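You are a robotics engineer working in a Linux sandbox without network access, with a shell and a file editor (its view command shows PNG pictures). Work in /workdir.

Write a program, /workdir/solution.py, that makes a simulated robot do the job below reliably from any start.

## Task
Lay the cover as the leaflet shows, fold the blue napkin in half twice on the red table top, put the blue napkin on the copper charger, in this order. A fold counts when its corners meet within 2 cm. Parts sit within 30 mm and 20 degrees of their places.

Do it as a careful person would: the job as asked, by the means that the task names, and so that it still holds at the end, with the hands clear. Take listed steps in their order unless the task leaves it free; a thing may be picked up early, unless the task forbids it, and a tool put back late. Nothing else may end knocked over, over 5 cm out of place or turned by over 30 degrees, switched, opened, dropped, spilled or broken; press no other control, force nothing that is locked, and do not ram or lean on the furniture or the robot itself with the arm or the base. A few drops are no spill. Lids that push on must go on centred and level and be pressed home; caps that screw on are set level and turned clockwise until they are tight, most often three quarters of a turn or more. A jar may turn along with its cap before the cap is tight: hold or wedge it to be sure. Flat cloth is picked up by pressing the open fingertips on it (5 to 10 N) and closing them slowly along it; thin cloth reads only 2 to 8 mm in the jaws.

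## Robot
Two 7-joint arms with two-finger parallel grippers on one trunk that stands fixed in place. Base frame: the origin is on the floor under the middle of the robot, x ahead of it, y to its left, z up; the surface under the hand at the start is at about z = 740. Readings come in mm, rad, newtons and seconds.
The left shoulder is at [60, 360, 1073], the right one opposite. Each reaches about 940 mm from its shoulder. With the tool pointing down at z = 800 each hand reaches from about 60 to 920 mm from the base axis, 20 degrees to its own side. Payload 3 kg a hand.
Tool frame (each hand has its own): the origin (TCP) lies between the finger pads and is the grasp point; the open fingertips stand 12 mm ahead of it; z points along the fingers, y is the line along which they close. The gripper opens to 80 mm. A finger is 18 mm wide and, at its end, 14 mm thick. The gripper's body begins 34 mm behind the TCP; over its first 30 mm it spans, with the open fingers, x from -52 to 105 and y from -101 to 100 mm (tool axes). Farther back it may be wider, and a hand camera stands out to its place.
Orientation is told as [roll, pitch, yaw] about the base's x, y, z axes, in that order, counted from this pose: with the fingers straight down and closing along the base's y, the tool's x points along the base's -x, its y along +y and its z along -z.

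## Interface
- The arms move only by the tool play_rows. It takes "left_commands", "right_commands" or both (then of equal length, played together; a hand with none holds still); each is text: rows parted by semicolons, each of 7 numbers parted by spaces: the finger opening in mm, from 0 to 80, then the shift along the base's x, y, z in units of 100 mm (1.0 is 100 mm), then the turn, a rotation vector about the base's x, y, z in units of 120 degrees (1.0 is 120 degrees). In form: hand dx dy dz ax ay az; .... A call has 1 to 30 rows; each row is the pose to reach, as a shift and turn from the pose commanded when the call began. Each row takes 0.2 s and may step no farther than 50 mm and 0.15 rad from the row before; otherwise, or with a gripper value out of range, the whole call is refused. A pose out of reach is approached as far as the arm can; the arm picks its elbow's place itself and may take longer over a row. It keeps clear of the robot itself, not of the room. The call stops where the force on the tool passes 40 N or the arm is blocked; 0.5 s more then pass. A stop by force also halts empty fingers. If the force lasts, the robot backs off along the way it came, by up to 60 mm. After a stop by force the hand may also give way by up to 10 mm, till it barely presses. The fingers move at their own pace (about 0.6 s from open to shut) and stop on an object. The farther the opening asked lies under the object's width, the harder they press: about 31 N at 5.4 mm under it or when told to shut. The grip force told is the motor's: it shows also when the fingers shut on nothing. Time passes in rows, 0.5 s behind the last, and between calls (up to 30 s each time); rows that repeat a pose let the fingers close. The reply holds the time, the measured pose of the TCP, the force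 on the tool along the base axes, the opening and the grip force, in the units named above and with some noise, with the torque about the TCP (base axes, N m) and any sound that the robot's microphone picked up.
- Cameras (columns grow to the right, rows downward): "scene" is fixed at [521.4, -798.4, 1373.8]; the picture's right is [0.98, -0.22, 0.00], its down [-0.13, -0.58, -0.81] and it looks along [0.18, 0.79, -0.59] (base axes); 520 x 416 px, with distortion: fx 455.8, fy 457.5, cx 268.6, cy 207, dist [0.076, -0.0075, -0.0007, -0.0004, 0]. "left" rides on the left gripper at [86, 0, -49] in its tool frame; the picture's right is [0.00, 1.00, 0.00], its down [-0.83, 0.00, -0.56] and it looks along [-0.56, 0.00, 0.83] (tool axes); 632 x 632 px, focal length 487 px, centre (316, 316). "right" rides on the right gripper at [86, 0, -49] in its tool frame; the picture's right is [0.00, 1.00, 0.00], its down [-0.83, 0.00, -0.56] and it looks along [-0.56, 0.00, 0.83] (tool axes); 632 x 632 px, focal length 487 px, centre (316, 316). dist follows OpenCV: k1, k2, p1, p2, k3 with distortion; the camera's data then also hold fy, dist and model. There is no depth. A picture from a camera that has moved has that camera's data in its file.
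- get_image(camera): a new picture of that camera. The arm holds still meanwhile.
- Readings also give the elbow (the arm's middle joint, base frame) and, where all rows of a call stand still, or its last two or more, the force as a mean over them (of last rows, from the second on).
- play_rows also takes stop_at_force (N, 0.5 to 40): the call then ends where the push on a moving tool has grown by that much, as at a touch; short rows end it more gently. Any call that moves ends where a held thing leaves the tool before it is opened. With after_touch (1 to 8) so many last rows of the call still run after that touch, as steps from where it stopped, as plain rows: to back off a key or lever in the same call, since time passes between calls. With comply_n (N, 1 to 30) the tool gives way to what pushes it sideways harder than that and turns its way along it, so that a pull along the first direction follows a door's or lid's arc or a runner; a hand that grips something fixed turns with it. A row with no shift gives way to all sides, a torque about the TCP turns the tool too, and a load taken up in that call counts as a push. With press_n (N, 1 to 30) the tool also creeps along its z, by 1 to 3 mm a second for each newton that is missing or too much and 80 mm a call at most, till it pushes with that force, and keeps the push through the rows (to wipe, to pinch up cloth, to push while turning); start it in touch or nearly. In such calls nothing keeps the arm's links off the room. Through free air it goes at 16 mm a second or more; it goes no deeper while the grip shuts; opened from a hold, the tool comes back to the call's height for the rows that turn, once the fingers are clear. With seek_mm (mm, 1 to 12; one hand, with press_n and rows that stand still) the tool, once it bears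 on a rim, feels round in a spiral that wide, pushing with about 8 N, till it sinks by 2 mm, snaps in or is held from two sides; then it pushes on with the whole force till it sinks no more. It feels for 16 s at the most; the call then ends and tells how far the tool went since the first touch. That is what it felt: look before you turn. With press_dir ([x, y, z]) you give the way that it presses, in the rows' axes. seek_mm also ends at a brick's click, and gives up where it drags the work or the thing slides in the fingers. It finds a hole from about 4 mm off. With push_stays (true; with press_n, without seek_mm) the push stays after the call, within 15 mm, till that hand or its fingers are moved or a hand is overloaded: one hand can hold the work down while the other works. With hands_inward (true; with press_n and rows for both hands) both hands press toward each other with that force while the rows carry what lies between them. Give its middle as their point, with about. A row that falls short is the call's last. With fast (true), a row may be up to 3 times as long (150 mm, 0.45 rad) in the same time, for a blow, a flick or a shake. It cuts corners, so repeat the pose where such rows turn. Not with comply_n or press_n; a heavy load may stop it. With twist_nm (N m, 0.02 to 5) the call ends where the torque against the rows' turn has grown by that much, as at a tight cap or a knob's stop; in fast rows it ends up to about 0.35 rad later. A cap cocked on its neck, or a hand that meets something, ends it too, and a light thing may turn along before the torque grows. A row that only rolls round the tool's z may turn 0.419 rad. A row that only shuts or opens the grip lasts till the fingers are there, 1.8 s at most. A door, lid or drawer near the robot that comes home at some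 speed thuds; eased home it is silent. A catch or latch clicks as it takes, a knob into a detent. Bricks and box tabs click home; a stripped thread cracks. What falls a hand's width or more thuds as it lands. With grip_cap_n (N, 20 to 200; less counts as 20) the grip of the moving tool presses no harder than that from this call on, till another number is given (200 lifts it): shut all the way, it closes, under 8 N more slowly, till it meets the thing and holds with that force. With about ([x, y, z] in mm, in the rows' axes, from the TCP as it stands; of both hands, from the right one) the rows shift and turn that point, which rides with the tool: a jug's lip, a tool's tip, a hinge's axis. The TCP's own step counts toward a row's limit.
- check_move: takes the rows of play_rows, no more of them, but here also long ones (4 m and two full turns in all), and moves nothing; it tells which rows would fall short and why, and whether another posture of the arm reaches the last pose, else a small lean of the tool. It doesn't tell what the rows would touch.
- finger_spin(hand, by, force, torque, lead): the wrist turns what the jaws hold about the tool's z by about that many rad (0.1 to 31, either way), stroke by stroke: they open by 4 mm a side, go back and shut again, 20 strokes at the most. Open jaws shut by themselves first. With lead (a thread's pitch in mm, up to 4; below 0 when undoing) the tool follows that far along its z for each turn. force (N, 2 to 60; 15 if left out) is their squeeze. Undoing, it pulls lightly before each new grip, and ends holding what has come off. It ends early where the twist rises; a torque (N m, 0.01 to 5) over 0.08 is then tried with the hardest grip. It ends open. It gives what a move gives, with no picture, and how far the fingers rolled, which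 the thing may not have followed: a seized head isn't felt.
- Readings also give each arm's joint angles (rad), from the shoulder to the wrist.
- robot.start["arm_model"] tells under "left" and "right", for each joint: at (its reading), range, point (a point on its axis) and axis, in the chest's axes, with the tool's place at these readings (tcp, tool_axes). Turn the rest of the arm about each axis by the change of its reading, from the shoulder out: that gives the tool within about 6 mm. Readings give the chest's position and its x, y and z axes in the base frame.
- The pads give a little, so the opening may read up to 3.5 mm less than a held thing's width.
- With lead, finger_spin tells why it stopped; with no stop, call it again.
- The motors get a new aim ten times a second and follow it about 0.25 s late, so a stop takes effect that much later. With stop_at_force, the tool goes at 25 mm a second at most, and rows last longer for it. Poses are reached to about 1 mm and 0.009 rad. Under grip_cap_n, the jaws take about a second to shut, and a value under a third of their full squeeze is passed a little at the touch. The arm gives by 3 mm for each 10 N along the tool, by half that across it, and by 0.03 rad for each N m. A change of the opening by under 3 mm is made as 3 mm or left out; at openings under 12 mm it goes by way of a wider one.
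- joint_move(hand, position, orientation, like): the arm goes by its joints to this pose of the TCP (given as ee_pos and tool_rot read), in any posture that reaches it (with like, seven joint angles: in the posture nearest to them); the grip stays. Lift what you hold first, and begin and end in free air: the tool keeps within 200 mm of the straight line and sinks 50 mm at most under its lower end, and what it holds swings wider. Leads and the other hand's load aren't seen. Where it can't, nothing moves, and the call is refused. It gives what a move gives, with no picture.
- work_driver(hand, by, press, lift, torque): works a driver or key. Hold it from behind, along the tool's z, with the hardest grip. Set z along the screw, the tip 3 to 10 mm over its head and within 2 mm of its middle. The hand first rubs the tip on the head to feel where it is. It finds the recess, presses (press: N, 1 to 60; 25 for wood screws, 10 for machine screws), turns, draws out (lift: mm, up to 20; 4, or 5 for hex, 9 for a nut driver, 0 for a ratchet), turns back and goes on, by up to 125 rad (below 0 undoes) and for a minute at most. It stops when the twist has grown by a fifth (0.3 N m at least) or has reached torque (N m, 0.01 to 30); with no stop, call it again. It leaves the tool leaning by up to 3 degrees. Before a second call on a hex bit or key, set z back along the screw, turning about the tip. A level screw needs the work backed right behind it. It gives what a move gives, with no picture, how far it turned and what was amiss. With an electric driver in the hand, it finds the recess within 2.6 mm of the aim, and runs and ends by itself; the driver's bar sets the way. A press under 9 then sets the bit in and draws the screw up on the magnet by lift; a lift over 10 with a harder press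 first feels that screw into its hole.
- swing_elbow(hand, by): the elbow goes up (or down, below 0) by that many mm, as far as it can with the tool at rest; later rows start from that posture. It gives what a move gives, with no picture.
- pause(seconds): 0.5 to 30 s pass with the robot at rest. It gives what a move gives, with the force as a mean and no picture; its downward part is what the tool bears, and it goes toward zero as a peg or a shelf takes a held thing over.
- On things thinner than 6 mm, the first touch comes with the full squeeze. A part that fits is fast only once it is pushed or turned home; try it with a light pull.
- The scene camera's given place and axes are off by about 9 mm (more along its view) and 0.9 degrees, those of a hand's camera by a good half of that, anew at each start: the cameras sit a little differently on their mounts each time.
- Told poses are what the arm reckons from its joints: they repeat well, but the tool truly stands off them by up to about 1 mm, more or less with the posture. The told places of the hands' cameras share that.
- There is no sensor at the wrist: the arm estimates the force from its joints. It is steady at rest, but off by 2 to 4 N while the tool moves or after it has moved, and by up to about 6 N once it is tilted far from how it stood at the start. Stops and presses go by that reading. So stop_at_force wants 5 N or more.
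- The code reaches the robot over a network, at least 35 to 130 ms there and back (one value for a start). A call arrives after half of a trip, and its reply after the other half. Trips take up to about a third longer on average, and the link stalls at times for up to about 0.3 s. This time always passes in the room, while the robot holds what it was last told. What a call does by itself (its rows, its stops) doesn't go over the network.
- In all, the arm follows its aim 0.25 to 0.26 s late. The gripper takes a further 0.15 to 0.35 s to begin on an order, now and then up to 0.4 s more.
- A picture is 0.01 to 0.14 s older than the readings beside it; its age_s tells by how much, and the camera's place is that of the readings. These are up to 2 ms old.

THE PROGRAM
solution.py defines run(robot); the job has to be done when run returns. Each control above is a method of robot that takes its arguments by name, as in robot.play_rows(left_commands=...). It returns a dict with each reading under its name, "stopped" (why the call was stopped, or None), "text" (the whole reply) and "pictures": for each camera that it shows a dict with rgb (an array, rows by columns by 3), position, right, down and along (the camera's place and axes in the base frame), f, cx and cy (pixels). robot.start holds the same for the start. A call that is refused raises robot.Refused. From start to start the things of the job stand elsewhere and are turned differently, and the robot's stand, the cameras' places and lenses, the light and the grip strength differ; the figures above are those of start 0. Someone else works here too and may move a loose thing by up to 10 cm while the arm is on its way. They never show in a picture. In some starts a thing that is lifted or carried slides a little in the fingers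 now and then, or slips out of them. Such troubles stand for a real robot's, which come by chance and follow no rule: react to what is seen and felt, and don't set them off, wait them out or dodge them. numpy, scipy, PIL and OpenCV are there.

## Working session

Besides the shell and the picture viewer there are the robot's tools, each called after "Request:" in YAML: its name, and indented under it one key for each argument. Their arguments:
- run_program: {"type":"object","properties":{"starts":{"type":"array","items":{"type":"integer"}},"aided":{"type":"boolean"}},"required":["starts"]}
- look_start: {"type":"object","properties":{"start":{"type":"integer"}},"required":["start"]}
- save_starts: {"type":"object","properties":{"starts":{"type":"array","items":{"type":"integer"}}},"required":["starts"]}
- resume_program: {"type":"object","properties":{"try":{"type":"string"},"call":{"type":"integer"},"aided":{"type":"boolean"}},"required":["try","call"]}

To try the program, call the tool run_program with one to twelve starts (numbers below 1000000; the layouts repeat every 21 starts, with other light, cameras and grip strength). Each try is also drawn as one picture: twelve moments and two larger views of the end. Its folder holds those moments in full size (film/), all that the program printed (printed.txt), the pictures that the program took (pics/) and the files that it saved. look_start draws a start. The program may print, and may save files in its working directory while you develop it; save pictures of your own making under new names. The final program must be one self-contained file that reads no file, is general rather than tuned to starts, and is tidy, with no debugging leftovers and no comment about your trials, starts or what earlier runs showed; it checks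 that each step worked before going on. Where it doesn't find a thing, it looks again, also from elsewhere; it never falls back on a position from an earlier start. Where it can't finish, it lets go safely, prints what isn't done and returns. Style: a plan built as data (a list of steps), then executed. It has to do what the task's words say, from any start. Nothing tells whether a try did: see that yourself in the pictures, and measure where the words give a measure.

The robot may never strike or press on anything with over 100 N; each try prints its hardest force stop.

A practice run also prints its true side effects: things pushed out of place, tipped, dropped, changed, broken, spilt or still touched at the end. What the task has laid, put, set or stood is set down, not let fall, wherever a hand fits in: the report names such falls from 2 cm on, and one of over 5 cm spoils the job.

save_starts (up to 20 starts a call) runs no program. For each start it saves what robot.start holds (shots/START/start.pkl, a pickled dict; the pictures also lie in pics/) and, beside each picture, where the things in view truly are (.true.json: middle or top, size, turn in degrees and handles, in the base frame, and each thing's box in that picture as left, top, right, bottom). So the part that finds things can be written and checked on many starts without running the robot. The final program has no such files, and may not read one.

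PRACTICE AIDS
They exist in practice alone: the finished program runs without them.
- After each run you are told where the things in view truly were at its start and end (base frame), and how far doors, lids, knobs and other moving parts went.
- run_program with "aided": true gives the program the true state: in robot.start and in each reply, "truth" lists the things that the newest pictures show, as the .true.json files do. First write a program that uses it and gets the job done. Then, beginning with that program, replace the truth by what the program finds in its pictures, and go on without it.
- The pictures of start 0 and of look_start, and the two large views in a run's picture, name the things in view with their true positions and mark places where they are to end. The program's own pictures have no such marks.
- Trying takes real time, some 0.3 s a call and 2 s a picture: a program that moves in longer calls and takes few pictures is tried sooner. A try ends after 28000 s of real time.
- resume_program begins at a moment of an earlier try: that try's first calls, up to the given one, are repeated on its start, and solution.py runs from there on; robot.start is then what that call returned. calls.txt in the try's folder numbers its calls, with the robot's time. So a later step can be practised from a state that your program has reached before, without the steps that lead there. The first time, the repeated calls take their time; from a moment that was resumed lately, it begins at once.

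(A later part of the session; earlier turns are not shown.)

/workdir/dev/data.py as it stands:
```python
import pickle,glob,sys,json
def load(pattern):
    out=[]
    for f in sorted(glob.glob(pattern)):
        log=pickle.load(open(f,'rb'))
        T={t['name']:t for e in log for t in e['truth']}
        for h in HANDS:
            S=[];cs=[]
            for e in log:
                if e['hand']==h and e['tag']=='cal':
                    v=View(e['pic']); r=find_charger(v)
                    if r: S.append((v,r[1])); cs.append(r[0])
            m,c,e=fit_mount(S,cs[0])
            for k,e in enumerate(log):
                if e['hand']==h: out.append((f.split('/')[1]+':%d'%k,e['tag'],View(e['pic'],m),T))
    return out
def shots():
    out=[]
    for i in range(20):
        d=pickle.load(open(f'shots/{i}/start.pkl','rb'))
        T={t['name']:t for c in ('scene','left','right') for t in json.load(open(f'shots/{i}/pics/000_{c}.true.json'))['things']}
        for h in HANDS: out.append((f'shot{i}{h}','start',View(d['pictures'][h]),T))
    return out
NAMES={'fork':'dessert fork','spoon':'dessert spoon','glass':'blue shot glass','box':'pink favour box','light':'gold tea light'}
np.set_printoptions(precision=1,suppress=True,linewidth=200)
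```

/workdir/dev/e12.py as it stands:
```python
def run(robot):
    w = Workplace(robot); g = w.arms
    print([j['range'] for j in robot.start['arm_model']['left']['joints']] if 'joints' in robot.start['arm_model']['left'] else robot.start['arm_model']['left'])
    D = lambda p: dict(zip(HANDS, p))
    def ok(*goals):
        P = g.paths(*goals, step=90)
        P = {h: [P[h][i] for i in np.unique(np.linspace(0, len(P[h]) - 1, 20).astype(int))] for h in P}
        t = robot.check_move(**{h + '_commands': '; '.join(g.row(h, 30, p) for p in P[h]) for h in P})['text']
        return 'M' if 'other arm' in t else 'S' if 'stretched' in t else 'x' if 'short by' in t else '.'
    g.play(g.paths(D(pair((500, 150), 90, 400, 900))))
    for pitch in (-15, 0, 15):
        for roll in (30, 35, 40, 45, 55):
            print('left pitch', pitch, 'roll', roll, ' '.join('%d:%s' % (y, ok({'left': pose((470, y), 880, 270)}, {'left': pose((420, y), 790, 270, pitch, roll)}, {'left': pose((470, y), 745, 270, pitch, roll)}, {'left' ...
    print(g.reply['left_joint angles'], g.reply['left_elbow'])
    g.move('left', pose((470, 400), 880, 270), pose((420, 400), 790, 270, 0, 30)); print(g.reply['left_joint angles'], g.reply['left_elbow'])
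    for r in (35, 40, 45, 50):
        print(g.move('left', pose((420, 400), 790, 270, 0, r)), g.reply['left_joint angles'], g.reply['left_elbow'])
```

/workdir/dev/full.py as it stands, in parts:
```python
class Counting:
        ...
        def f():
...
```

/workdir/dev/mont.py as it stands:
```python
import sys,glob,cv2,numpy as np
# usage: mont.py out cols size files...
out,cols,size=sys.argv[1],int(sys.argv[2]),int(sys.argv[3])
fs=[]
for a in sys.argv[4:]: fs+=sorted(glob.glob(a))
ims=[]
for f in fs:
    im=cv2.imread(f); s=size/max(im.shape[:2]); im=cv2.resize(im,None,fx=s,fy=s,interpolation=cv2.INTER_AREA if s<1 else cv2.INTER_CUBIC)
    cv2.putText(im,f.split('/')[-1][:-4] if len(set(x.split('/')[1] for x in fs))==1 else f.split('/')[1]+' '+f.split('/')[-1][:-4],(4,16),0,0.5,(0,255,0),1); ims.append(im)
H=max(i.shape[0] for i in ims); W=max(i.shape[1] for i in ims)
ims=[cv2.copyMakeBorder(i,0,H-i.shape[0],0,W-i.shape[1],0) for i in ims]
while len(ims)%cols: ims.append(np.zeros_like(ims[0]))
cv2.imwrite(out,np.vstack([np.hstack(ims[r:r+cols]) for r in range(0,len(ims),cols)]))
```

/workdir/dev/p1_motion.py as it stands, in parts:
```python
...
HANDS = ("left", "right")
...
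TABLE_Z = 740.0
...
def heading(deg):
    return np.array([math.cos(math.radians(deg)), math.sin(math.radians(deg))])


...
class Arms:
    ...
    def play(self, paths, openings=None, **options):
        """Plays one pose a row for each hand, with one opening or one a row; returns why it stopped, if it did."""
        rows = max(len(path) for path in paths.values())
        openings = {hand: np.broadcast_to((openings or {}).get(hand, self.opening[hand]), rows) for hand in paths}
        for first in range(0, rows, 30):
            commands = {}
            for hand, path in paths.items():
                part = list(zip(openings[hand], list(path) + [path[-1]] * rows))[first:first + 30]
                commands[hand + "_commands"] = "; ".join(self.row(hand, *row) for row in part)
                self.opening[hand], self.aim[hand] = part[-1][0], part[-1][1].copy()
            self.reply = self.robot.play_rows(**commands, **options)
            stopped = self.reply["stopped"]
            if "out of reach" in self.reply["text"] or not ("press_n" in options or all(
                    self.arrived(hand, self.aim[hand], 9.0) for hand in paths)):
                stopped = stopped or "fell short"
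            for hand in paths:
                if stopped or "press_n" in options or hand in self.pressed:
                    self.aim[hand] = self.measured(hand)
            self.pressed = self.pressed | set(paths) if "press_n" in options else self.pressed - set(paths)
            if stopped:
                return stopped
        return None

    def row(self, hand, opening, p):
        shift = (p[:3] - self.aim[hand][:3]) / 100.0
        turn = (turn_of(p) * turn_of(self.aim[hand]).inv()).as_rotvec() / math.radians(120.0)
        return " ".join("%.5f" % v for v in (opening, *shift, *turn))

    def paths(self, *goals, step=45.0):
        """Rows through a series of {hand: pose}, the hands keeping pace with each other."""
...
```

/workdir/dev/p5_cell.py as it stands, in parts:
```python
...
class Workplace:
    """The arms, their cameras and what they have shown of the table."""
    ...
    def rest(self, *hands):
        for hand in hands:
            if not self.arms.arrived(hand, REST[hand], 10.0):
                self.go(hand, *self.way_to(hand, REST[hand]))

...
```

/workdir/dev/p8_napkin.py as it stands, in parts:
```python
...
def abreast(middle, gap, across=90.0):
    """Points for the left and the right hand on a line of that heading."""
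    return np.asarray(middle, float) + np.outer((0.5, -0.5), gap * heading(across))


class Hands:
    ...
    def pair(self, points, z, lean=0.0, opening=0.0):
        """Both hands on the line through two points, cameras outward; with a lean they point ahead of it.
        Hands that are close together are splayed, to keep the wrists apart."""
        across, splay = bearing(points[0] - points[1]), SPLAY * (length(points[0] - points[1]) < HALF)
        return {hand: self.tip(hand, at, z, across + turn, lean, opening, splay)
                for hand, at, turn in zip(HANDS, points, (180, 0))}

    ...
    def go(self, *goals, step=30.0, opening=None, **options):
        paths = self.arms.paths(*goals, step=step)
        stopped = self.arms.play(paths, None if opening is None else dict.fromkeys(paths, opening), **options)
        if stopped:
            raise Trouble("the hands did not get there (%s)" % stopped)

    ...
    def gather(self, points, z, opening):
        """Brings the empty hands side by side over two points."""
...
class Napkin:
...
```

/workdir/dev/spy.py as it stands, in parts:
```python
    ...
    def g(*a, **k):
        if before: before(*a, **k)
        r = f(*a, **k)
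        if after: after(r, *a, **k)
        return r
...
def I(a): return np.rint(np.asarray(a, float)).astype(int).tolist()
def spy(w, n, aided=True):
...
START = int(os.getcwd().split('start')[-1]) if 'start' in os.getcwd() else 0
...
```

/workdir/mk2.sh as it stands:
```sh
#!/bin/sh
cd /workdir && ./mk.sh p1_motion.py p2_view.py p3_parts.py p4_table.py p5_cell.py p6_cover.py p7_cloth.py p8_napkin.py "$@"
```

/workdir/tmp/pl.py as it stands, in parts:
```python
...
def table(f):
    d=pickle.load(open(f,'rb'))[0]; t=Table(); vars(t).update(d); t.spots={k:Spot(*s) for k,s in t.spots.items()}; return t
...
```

View /workdir/tmp/a.png

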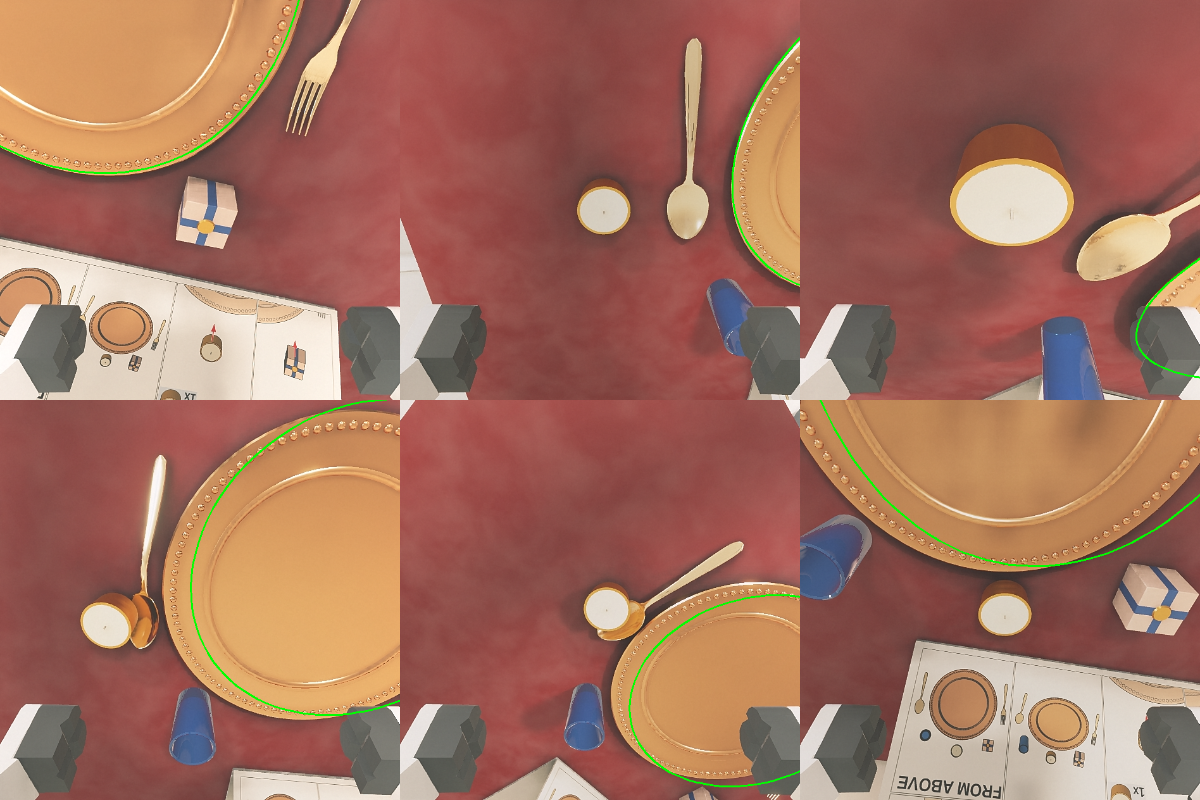

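```bash
cd /workdir; python3 -c "
import cv2
im=cv2.imread('runs/066_start18/film.png'); cv2.imwrite('tmp/a.png',im[600:])
import json
for t in json.load(open('shots/0/pics/000_scene.true.json'))['things']: print({k:v for k,v in t.items() if k not in ('box',)})
" | cut -c1-330; grep -n "COVER\|(-20, 184)\|184" dev/data.py dev/base.py dev/aid.py | head
```

```text
{'name': 'dessert fork', 'centre': [831.0, 275.0, 746.0], 'size': [180.0, 22.0, 13.0], 'yaw': -92.0, 'tilt': 0, 'foot_top_z': [740.0, 753.0]}
{'name': 'dessert spoon', 'centre': [764.0, 339.0, 747.0], 'size': [180.0, 39.0, 14.0], 'yaw': -94.0, 'tilt': 0, 'foot_top_z': [739.0, 754.0]}
{'name': 'blue shot glass', 'centre': [736.0, 136.0, 774.0], 'size': [45.0, 43.0, 68.0], 'yaw': -62.0, 'tilt': 0, 'foot_top_z': [740.0, 808.0]}
{'name': 'pink favour box', 'centre': [856.0, -436.0, 761.0], 'size': [45.0, 45.0, 42.0], 'yaw': -82.0, 'tilt': 0, 'foot_top_z': [740.0, 782.0]}
{'name': 'gold tea light', 'centre': [813.0, 103.0, 755.0], 'size': [48.0, 48.0, 30.0], 'yaw': -95.0, 'tilt': 0, 'foot_top_z': [740.0, 770.0]}
{'name': 'blue napkin', 'centre': [588.0, 220.0, 758.0], 'corners': [[638.0, 104.0, 741.0], [681.0, 276.0, 744.0], [500.0, 275.0, 748.0], [491.0, 155.0, 744.0]], 'top_z': 796.0, 'own_corners': [[619.0, 304.0, 742.0], [673.0, 174.0, 741.0], [638.0, 104.0, 741.0], [505.0, 228.0, 741.0]], 'lies_open': 0.29}
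{'name': 'red table top', 'top': [810.0, 0.0, 740.0], 'size': [1280.0, 700.0], 'yaw': -90.0}
{'name': 'cover charger', 'top': [650.0, -170.0, 745.0], 'size': [210.0, 210.0], 'yaw': -90.0}
{'name': 'copper charger', 'centre': [650.0, -170.0, 747.0], 'size': [302.0, 302.0, 15.0], 'yaw': -90.0, 'tilt': 0, 'foot_top_z': [740.0, 755.0]}
```

View /workdir/tmp/a.png

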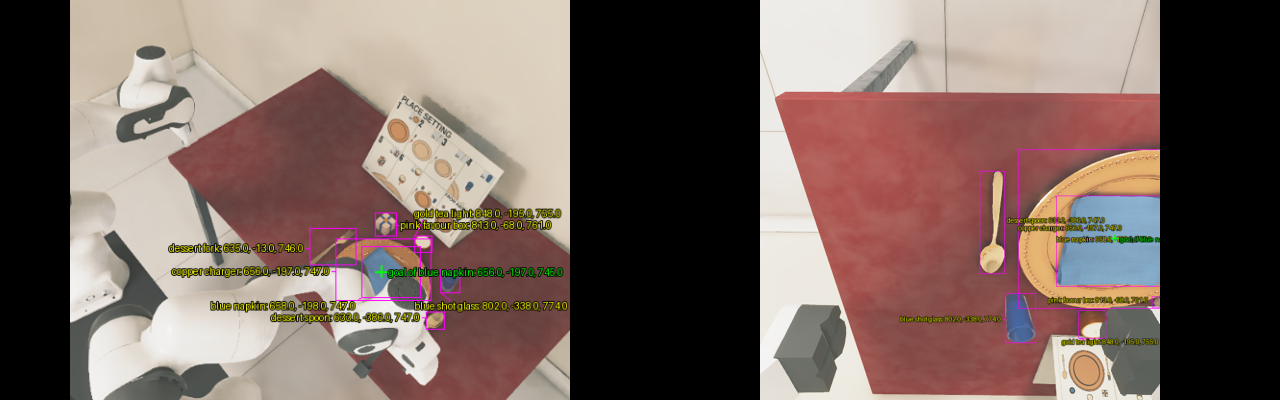

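```bash
cd /workdir; tail -8 runs/066_start19/calls.txt; ls runs/066_start19/film; grep -A60 '== 6' runs/066_start13/log.txt | cut -c1-300; python3 - <<'E'
import glob,subprocess
P=lambda r:sorted(glob.glob('runs/066_start%s/pics/*.png'%r))
a=[f for f in P(15) if 'scene' not in f]
print([f[-13:] for f in a[20:30]],[f[-13:] for f in a[-8:]])
E
```

```text
284 499.8 s play_rows
285 503.1 s play_rows
286 503.2 s get_image
287 503.3 s get_image
288 508.2 s play_rows
289 510.3 s play_rows
290 512.5 s play_rows
291 513.7 s play_rows
00_0s.png
01_38s.png
02_75s.png
03_115s.png
04_163s.png
05_229s.png
06_321s.png
07_391s.png
08_432s.png
09_460s.png
10_479s.png
11_514s.png
== 6 spread the napkin  call 136 T 236
  look 245 [[37, 459], [16, 302], [183, 265], [237, 458]] size 185 179 turn -9 miss [20, 34, 9, 15] fill 0.93
    T 245  [[168, 474, 2], [222, 344, 1], [188, 274, 1], [54, 398, 1]] open 0.29 top 56 sides [137, 140, 78, 181] max 200
  corners left [([218, 339], 164, 94, [40, 40], 0.09), ([185, 274], 140, 80, [30, 75], 0.01), ([218, 401], -169, 69, [22, 30], 0.06), ([228, 418], 122, 73, [16, 22], 0.1), ([93, 273], 56, 113, [16, 75], 0.2)]
  corners left [([321, 370], -163, 94, [30, 75], 0.04), ([252, 447], 170, 100, [22, 22], 0.1), ([178, 239], 119, 84, [55, 75], 0.02)]
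  pinch left True 2.3 0.0
  corners right [([181, 241], 118, 85, [75, 75], 0.01)]
  pinch right True 2.1 0.0
  taut 307 [[100, 546], [100, 239]]
    T 310  [[85, 559, 32], [104, 563, 311], [108, 226, 314], [117, 257, 37]] open 0.05 top 338 sides [303, 279, 337, 278] max 436
  let go [[305, 539], [305, 246]] [2.3, 2.1]
    T 319 held [[19, 567, 3], [317, 557, 30], [318, 234, 35], [24, 239, 4]] open 0.88 top 51 sides [328, 299, 323, 295] max 448
  look 333 [[22, 566], [21, 237], [330, 222], [328, 565]] size 308 336 turn -0 miss [2, 5, 7, 1] fill 0.95
    T 333  [[19, 567, 3], [329, 560, 1], [336, 236, 1], [24, 239, 4]] open 0.9 top 26 sides [328, 310, 324, 312] max 458
== 7 check the cover before folding  call 191 T 333
== 8 fold the napkin in half  call 194 T 337
  look 344 [[22, 566], [21, 237], [331, 222], [328, 564]] size 308 336 turn -0 miss [2, 5, 7, 1] fill 0.96
    T 344  [[19, 567, 3], [329, 560, 1], [336, 236, 1], [24, 239, 4]] open 0.9 top 26 sides [328, 310, 324, 312] max 458
    end [-20, 560] expected [-18, 566]
    end [-14, 238] expected [-18, 237]
  scoop [[-20, 532], [-14, 266]]
    T 358 before [[-22, 566, -1], [313, 565, 1], [317, 236, 1], [-13, 240, -1]] open 0.97 top 8 sides [326, 335, 329, 330] max 473
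   widths [1.6, 1.6]
  taut 278 [[80, 538], [80, 260]]
    T 385  [[86, 568, 360], [79, 569, 24], [76, 240, 21], [77, 234, 350]] open 0.06 top 360 sides [334, 336, 329, 329] max 471
    end [313, 268] expected [315, 258]
    end [-14, 270] expected [-18, 258]
    T 396 free [[317, 353, 261], [318, 296, 2], [-11, 293, -7], [-18, 357, 252]] open 0.28 top 261 sides [335, 265, 329, 266] max 428
  let go [[288, 291], [10, 288]] [1.6, 1.6]
    T 404 held [[319, 281, 34], [317, 298, 1], [-11, 294, -7], [-16, 281, 25]] open 0.46 top 34 sides [335, 37, 328, 34] max 335
  look 418 [[-16, 422], [-16, 271], [317, 266], [319, 417]] size 334 151 turn -1 miss [5, 5, 2, 3] fill 0.98
    T 418  [[320, 269, 1], [317, 298, 1], [-11, 294, -6], [-12, 274, -1]] open 0.46 top 13 sides [332, 29, 328, 20] max 332
== 9 fold it in half again  call 237 T 418
  look 419 [[-16, 422], [-16, 271], [318, 266], [320, 418]] size 334 151 turn -1 miss [5, 5, 2, 4] fill 0.98
    T 419  [[320, 269, 1], [317, 298, 1], [-11, 294, -6], [-12, 274, -1]] open 0.46 top 13 sides [332, 29, 328, 20] max 332
    end [-17, 416] expected [-16, 422]
    end [-17, 271] expected [-16, 271]
  scoop [[-17, 391], [-17, 288]]
    T 425 before [[320, 269, 1], [317, 298, 1], [-11, 294, -6], [-12, 274, -1]] open 0.46 top 13 sides [332, 29, 328, 20] max 332
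   widths [2.3, 2.8]
   STOP 438.2 stopped in row 6 (left hand): the arm was blocked (arm near the other arm); the commanded pose is now the measured one ['left hand out of reach, approached as far as the arm can: row 6 (row 6: the arm would meet the other arm; short by 10.0 mm and 0.035 rad)', 'right hand out of reach,
fold it in half again: the hands did not get there (stopped in row 6 (left hand): the arm was blocked (arm near the other arm); the commanded pose is now the measured one)
   STOP 442.5 fell short ['left hand out of reach, approached as far as the arm can: row 1 (row 1: joint 6, 7 at its end (1 is at the shoulder); short by 12.0 mm and 0.087 rad)'] {'left': ([454, 225, 950, 15, -14, -90], [491, 231, 962, 0, -14, -90], [198, 453, 1354]), 'right': ([464, 118, 953, -11, 
   STOP 443.4 fell short ['left hand out of reach, approached as far as the arm can: row 1 (row 1: joint 6, 7 at its end (1 is at the shoulder); short by 22.0 mm and 0.07 rad)'] {'left': ([456, 225, 947, 15, -14, -90], [541, 231, 902, 0, -14, -90], [201, 453, 1352]), 'right': ([483, 118, 940, -8, -1
   STOP 444.2 fell short ['left hand out of reach, approached as far as the arm can: row 1 (row 1: joint 6, 7 at its end (1 is at the shoulder); short by 11.0 mm and 0.017 rad)'] {'left': ([467, 224, 938, 14, -14, -90], [681, 230, 792, 0, -14, -90], [216, 452, 1345]), 'right': ([501, 119, 927, -8, -
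  let go [[19, 391], [52, 292]] [2.1, 2.5]
    T 444 held [[187, 266, 1], [188, 295, 1], [52, 298, 181], [51, 280, 189]] open 0.24 top 200 sides [232, 29, 225, 19] max 233
   STOP 446.3 fell short ['left hand out of reach, approached as far as the arm can: row 1 (row 1: joint 6, 7 at its end (1 is at the shoulder); short by 6.0 mm and 0.0 rad)'] {'left': ([470, 224, 940, 14, -14, -90], [497, 224, 1028, 14, -14, -90], [218, 454, 1343]), 'right': ([509, 118, 933, -8, -1
let go: the hands did not get there (fell short)
['/050_left.png', '/052_left.png', '/055_left.png', '/066_left.png', '/069_left.png', '/072_left.png', '/075_left.png', '/078_left.png', '/081_left.png', '/084_left.png'] ['/274_left.png', '/284_left.png', '287_right.png', '289_right.png', '299_right.png', '/303_left.png', '/306_left.png', '/313_left.png']
```

```bash
cd /workdir; ls runs/066_start13/pics | grep png | awk -F_ '$1>=250' | tr '\n' ' ' | cut -c1-600; ls runs/066_start15/pics | grep png | awk -F_ '$1>=300' | tr '\n' ' '; ls runs/066_start19/pics | grep png | tail -4
```

```text
256_scene.png 259_left.png 260_right.png 261_scene.png 263_scene.png 269_left.png 270_scene.png 271_scene.png 273_left.png 274_scene.png 277_left.png 278_right.png 279_scene.png 288_scene.png 
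303_left.png 304_scene.png 306_left.png 313_left.png 324_scene.png 312_left.png
313_scene.png
322_left.png
323_scene.png
```

```bash
cd /workdir; python3 dev/mont.py tmp/a.png 4 400 runs/066_start13/pics/{259_left,260_right,261_scene,269_left}.png runs/066_start15/pics/{069_left,306_left,313_left}.png runs/066_start19/film/11_514s.png runs/066_start19/pics/322_left.png runs/066_start12/pics/$(ls runs/066_start12/pics | grep _left.png | tail -3 | head -1) runs/066_start12/pics/$(ls runs/066_start12/pics | grep _left.png | tail -1)  runs/066_start12/pics/$(ls runs/066_start12/pics | grep _right.png | tail -1)
```

```text
(no output)
```

View /workdir/tmp/a.png

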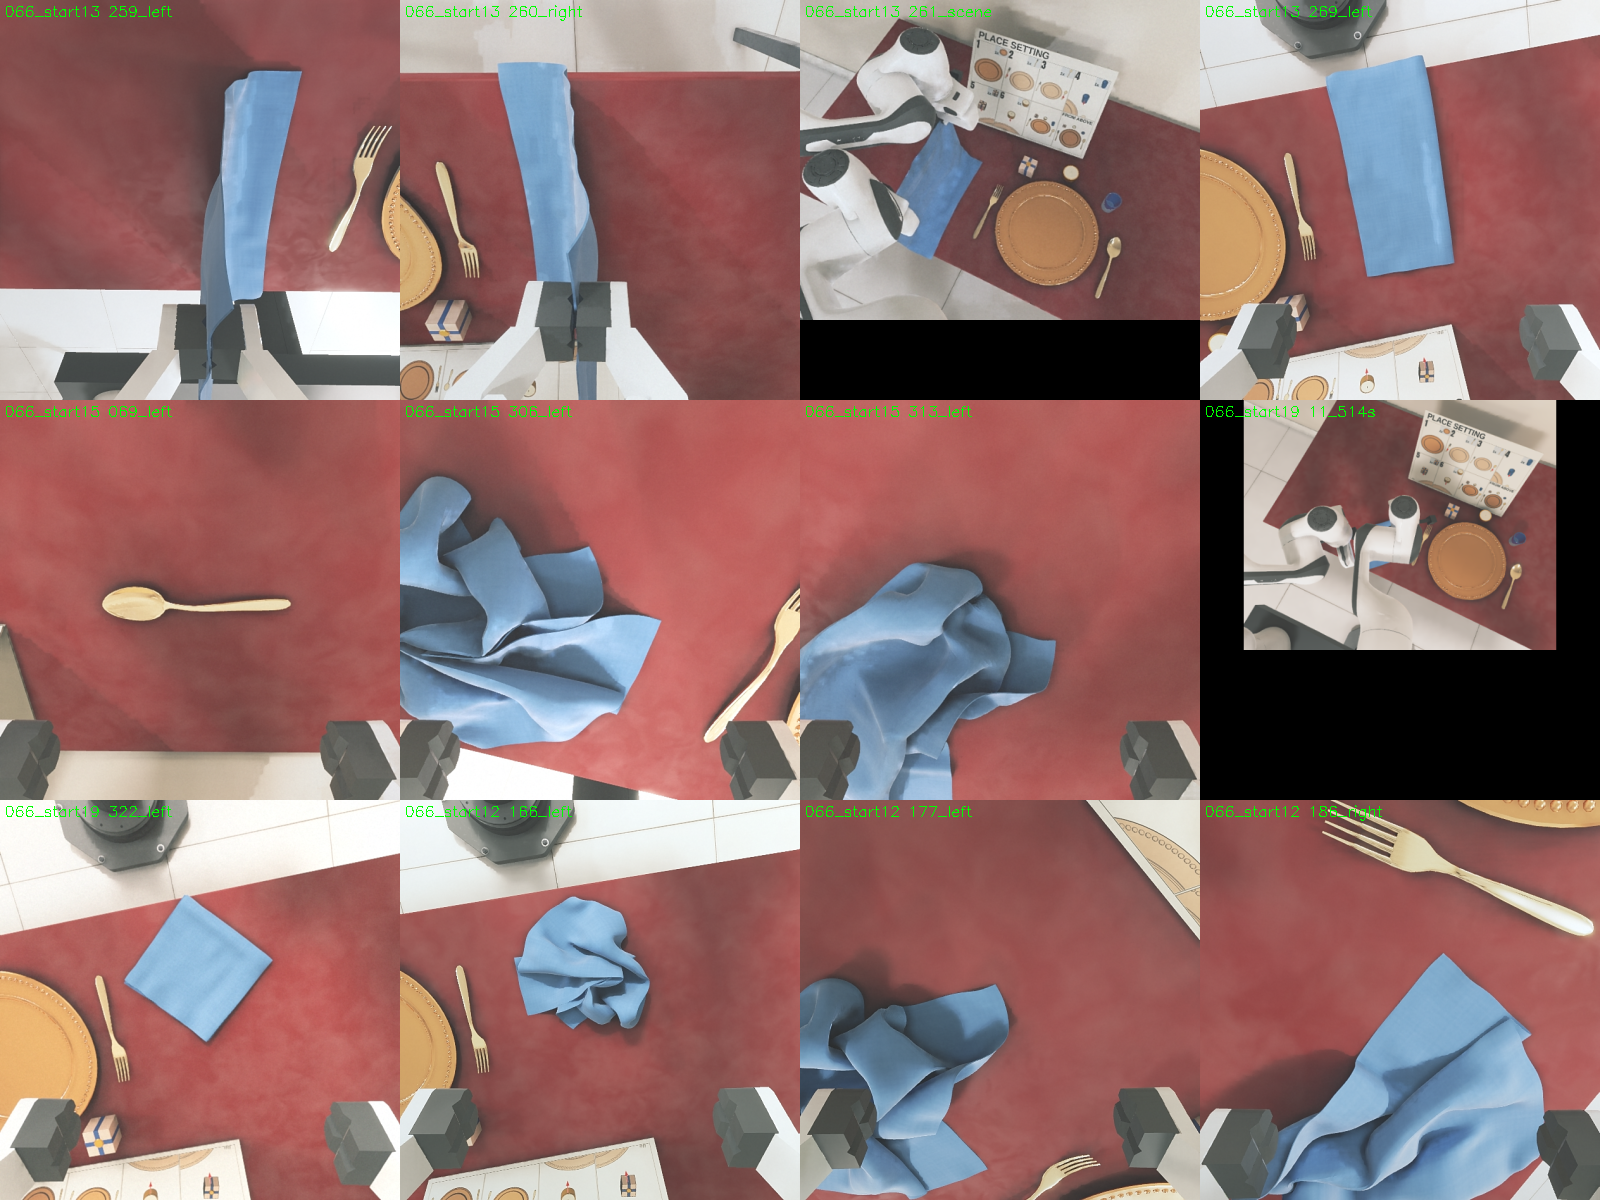

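```bash
cd /workdir; cat > dev/e17.py <<'E'


def run(robot):
    global SPLAY
    w = Workplace(robot); n = Napkin(w); g, H = w.arms, n.hands
    spy(w, n, False)
    cy = {0: -170, 17: -270, 7: -70}[START]
    w.table.charger, w.table.edge, w.table.ahead = np.array([650.0, cy]), -200.0, 0.0
    w.table.heights = lambda *a, **k: np.zeros(w.table.bare.shape)
    UP = 70
    w.rest('left', 'right')
    v = max(340, 180 - cy)
    line = abreast((0, v), 124)
    H.gather(line, TABLE_Z + 130 + UP, 0.0)
    H.go(H.pair(line + (-18, 0), 745 + UP, 30), H.pair(line + (15, 0), 790 + UP, 20), H.pair(line + (25, 0), 860 + UP, 6), H.pair(line + (80, 0), 935 + UP, 0))
    def info(): return [(I(g.reply[h + '_elbow']), np.round(g.reply[h + '_joint angles'], 1).tolist()) for h in HANDS]
    print(info())
    def check(goals):
        P = g.paths(*goals, step=60.0)
        r = robot.check_move(**{h + '_commands': '; '.join(g.row(h, 0, p) for p in P[h][:30]) for h in HANDS})
        t = r['text']
        return len(P['left']), t
    out = open('log.txt', 'w')
    for SPLAY, lean, turn in itertools.product((14, 19), (40, 28), (15, 0, -15, -30, -45)):
        mid = np.array([200.0, 0.0])
        def at(a, z, l): return H.pair(abreast(mid + a * heading(turn), 124, 90 + turn), z + UP, l)
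        goals = [at(-30, 935, 15), at(88, 935, lean), at(48, 875, lean - 4), at(-7, 825, min(lean, 31)), at(-54, 764, 24)]
        k, t = check(goals)
        print(SPLAY, lean, turn, k, t.replace('\n', ' ')[:700], file=out)
    out.close()
E
./mk2.sh p9_job.py spy.py e17.py
```

```text
1874 ../solution.py
```

Request:
run_program:
  starts: [0,17,7]
  aided: true

```text
start 0: the program ran to its end; ended at 15 s after 25 calls; force stops 0; side effects: none; picture: runs/067_start0/film.png
truly, at the start (base frame, mm): dessert fork middle [831.0, 275.0, 746.0], turned -92.0 degrees; dessert spoon middle [764.0, 339.0, 747.0], turned -94.0 degrees; blue shot glass middle [736.0, 136.0, 774.0], turned -62.0 degrees; pink favour box middle [856.0, -436.0, 761.0], turned -82.0 degrees; gold tea light middle [813.0, 103.0, 755.0], turned -95.0 degrees; blue napkin middle [588.0, 220.0, 758.0], its own corners [[619.0, 304.0, 742.0], [673.0, 174.0, 741.0], [638.0, 104.0, 741.0], [505.0, 228.0, 741.0]], 29% lying open; red table top top [810.0, 0.0, 740.0], turned -90.0 degrees; cover charger top [650.0, -170.0, 745.0], turned -90.0 degrees; copper charger middle [650.0, -170.0, 747.0], turned -90.0 degrees
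truly, at the end (base frame, mm): dessert fork middle [831.0, 275.0, 746.0], turned -92.0 degrees; dessert spoon middle [764.0, 339.0, 747.0], turned -94.0 degrees; blue shot glass middle [736.0, 136.0, 774.0], turned -62.0 degrees; pink favour box middle [856.0, -436.0, 761.0], turned -82.0 degrees; gold tea light middle [813.0, 103.0, 755.0], turned -95.0 degrees; blue napkin middle [588.0, 220.0, 758.0], its own corners [[619.0, 304.0, 742.0], [673.0, 174.0, 741.0], [638.0, 104.0, 741.0], [505.0, 228.0, 741.0]], 29% lying open; red table top top [810.0, 0.0, 740.0], turned -90.0 degrees; cover charger top [650.0, -170.0, 745.0], turned -90.0 degrees; copper charger middle [650.0, -170.0, 747.0], turned -90.0 degrees
[([102, 377, 1396], [0.7, -0.2, -0.5, 2.4, 0.2, 0.9, -1.5]), ([214, -260, 1343], [0.4, 0.4, 0.4, 1.8, 0.1, 0.8, -0.9])]

start 17: the program ran to its end; ended at 20 s after 25 calls; force stops 0; side effects: none; picture: runs/067_start17/film.png
truly, at the start (base frame, mm): dessert fork middle [882.0, 181.0, 746.0], turned -104.0 degrees; dessert spoon middle [756.0, 203.0, 747.0], turned -93.0 degrees; blue shot glass middle [702.0, 33.0, 774.0], turned -123.0 degrees; pink favour box middle [801.0, -474.0, 761.0], turned -84.0 degrees; gold tea light middle [785.0, -49.0, 755.0], turned -119.0 degrees; blue napkin middle [588.0, 120.0, 758.0], its own corners [[619.0, 204.0, 742.0], [673.0, 74.0, 741.0], [638.0, 4.0, 741.0], [505.0, 128.0, 741.0]], 29% lying open; red table top top [810.0, -100.0, 740.0], turned -90.0 degrees; cover charger top [650.0, -270.0, 745.0], turned -90.0 degrees; copper charger middle [650.0, -270.0, 747.0], turned -90.0 degrees; leaflet middle [1002.0, -268.0, 873.0], turned -88.0 degrees
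truly, at the end (base frame, mm): dessert fork middle [882.0, 181.0, 746.0], turned -104.0 degrees; dessert spoon middle [756.0, 203.0, 747.0], turned -93.0 degrees; blue shot glass middle [702.0, 33.0, 774.0], turned -123.0 degrees; pink favour box middle [801.0, -474.0, 761.0], turned -84.0 degrees; gold tea light middle [785.0, -49.0, 755.0], turned -119.0 degrees; blue napkin middle [588.0, 120.0, 758.0], its own corners [[619.0, 204.0, 742.0], [673.0, 74.0, 741.0], [638.0, 4.0, 741.0], [505.0, 128.0, 741.0]], 29% lying open; red table top top [810.0, -100.0, 740.0], turned -90.0 degrees; cover charger top [650.0, -270.0, 745.0], turned -90.0 degrees
[([102, 386, 1396], [0.8, -0.2, -0.6, 2.4, 0.2, 0.8, -1.5]), ([214, -260, 1343], [0.4, 0.4, 0.4, 1.8, 0.1, 0.8, -0.8])]

start 7: the program ran to its end; ended at 16 s after 25 calls; force stops 0; side effects: none; picture: runs/067_start7/film.png
truly, at the start (base frame, mm): dessert fork middle [855.0, 374.0, 746.0], turned -95.0 degrees; dessert spoon middle [741.0, 402.0, 747.0], turned -103.0 degrees; blue shot glass middle [840.0, 229.0, 774.0], turned -97.0 degrees; pink favour box middle [871.0, -311.0, 761.0], turned -49.0 degrees; gold tea light middle [731.0, 202.0, 755.0], turned -123.0 degrees; blue napkin middle [588.0, 320.0, 758.0], its own corners [[619.0, 405.0, 742.0], [673.0, 274.0, 741.0], [638.0, 204.0, 741.0], [505.0, 328.0, 741.0]], 29% lying open; red table top top [810.0, 100.0, 740.0], turned -90.0 degrees; cover charger top [650.0, -70.0, 745.0], turned -90.0 degrees; copper charger middle [650.0, -70.0, 747.0], turned -90.0 degrees
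truly, at the end (base frame, mm): dessert fork middle [855.0, 374.0, 746.0], turned -95.0 degrees; dessert spoon middle [741.0, 402.0, 747.0], turned -103.0 degrees; blue shot glass middle [840.0, 229.0, 774.0], turned -97.0 degrees; pink favour box middle [871.0, -311.0, 761.0], turned -49.0 degrees; gold tea light middle [731.0, 202.0, 755.0], turned -123.0 degrees; blue napkin middle [588.0, 320.0, 758.0], its own corners [[619.0, 405.0, 742.0], [673.0, 274.0, 741.0], [638.0, 204.0, 741.0], [505.0, 328.0, 741.0]], 29% lying open; red table top top [810.0, 100.0, 740.0], turned -90.0 degrees; cover charger top [650.0, -70.0, 745.0], turned -90.0 degrees; copper charger middle [650.0, -70.0, 747.0], turned -90.0 degrees
[([92, 392, 1396], [0.6, -0.2, -0.6, 2.4, 0.2, 0.9, -1.7]), ([232, -203, 1302], [0.7, 0.5, 0.2, 1.5, 0.0, 0.9, -0.7])]
```

```bash
cd /workdir && ls dev && wc -l dev/p*.py && for s in 0 17 7; do echo == $s; cat runs/067_start$s/log.txt | head -60; done
```

```text
aid.py
base.py
data.py
e1.py
e10.py
e11.py
e12.py
e13.py
e14.py
e15.py
e16.py
e17.py
e2.py
e3.py
e4.py
e5.py
e6.py
e7.py
e8.py
e9.py
full.py
h.py
mont.py
p1_motion.py
p2_view.py
p3_old.py
p3_parts.py
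p4_table.py
p5_cell.py
p6_cover.py
p7_cloth.py
p7_old.py
p8_napkin.py
p9_job.py
spy.py
  197 dev/p1_motion.py
  155 dev/p2_view.py
  177 dev/p3_old.py
  157 dev/p3_parts.py
  335 dev/p4_table.py
  172 dev/p5_cell.py
  149 dev/p6_cover.py
  125 dev/p7_cloth.py
   62 dev/p7_old.py
  436 dev/p8_napkin.py
   61 dev/p9_job.py
 2026 total
== 0
14 40 15 17 left hand would fall short: row 11 (row 11: the arm would meet the other arm; short by 20.0 mm and 0.07 rad; another posture of the arm reaches the last pose)
14 40 0 17 every row is in reach
14 40 -15 16 every row is in reach
14 40 -30 17 every row is in reach
14 40 -45 18 every row is in reach
14 28 15 15 every row is in reach
14 28 0 15 every row is in reach
14 28 -15 14 every row is in reach
14 28 -30 15 every row is in reach
14 28 -45 19 every row is in reach
19 40 15 17 every row is in reach
19 40 0 17 every row is in reach
19 40 -15 16 every row is in reach
19 40 -30 17 every row is in reach
19 40 -45 19 every row is in reach
19 28 15 15 every row is in reach
19 28 0 15 every row is in reach
19 28 -15 14 every row is in reach
19 28 -30 15 every row is in reach
19 28 -45 22 every row is in reach
== 17
14 40 15 18 left hand would fall short: row 11 (row 11: the arm would meet the other arm; short by 11.0 mm and 0.035 rad; another posture of the arm reaches the last pose)
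14 40 0 18 left hand would fall short: row 12 (row 12: the arm would meet the other arm; short by 20.0 mm and 0.07 rad; another posture of the arm reaches the last pose)
14 40 -15 18 every row is in reach
14 40 -30 19 every row is in reach
14 40 -45 26 left hand would fall short: row 14, 15, 16, 17, 18 (row 14: the arm is stretched; short by 9.0 mm and 0.035 rad; no clear posture reaches the last pose from here; it does with the tool turned by [0.367, -0.297, 0.209] rad about the base axes) right hand would fall short: row 18 (row 18: the arm would meet the other arm; short by 4.0 mm and 0.0 rad; another posture of the arm reaches the last pose)
14 28 15 16 every row is in reach
14 28 0 16 every row is in reach
14 28 -15 17 every row is in reach
14 28 -30 17 left hand would fall short: row 11, 12 (row 11: the arm is stretched; short by 40.0 mm and 0.087 rad; no clear posture reaches the last pose from here; it does with the tool turned by [0.07, -0.227, 0.122] rad about the base axes)
14 28 -45 24 left hand would fall short: row 11, 12, 13, 14, 15, 16, 17, 18 (row 11: the arm is stretched; short by 19.0 mm and 0.105 rad; no clear posture reaches the last pose from here; it does with the tool turned by [0.367, -0.297, 0.209] rad about the base axes)
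19 40 15 18 every row is in reach
19 40 0 18 every row is in reach
19 40 -15 18 every row is in reach
19 40 -30 18 every row is in reach
19 40 -45 27 left hand would fall short: row 15, 16, 17, 18, 19 (row 15: the arm is stretched; short by 13.0 mm and 0.087 rad; another posture of the arm reaches the last pose)
19 28 15 16 every row is in reach
19 28 0 16 every row is in reach
19 28 -15 17 every row is in reach
19 28 -30 17 left hand would fall short: row 11, 12 (row 11: the arm is stretched; short by 40.0 mm and 0.087 rad; no clear posture reaches the last pose from here; it does with the tool turned by [0.07, -0.209, 0.14] rad about the base axes)
19 28 -45 26 left hand would fall short: row 12, 13, 14, 15, 16, 17, 18, 19, 20 (row 12: the arm is stretched; short by 16.0 mm and 0.087 rad; another posture of the arm reaches the last pose)
== 7
14 40 15 17 every row is in reach
14 40 0 16 every row is in reach
14 40 -15 16 every row is in reach
14 40 -30 16 every row is in reach
14 40 -45 18 every row is in reach
14 28 15 15 every row is in reach
14 28 0 14 every row is in reach
14 28 -15 14 every row is in reach
14 28 -30 14 every row is in reach
14 28 -45 16 every row is in reach
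19 40 15 17 every row is in reach
19 40 0 16 every row is in reach
19 40 -15 16 every row is in reach
19 40 -30 17 every row is in reach
19 40 -45 19 every row is in reach
19 28 15 15 every row is in reach
19 28 0 14 every row is in reach
19 28 -15 14 every row is in reach
19 28 -30 15 every row is in reach
19 28 -45 17 every row is in reach
```

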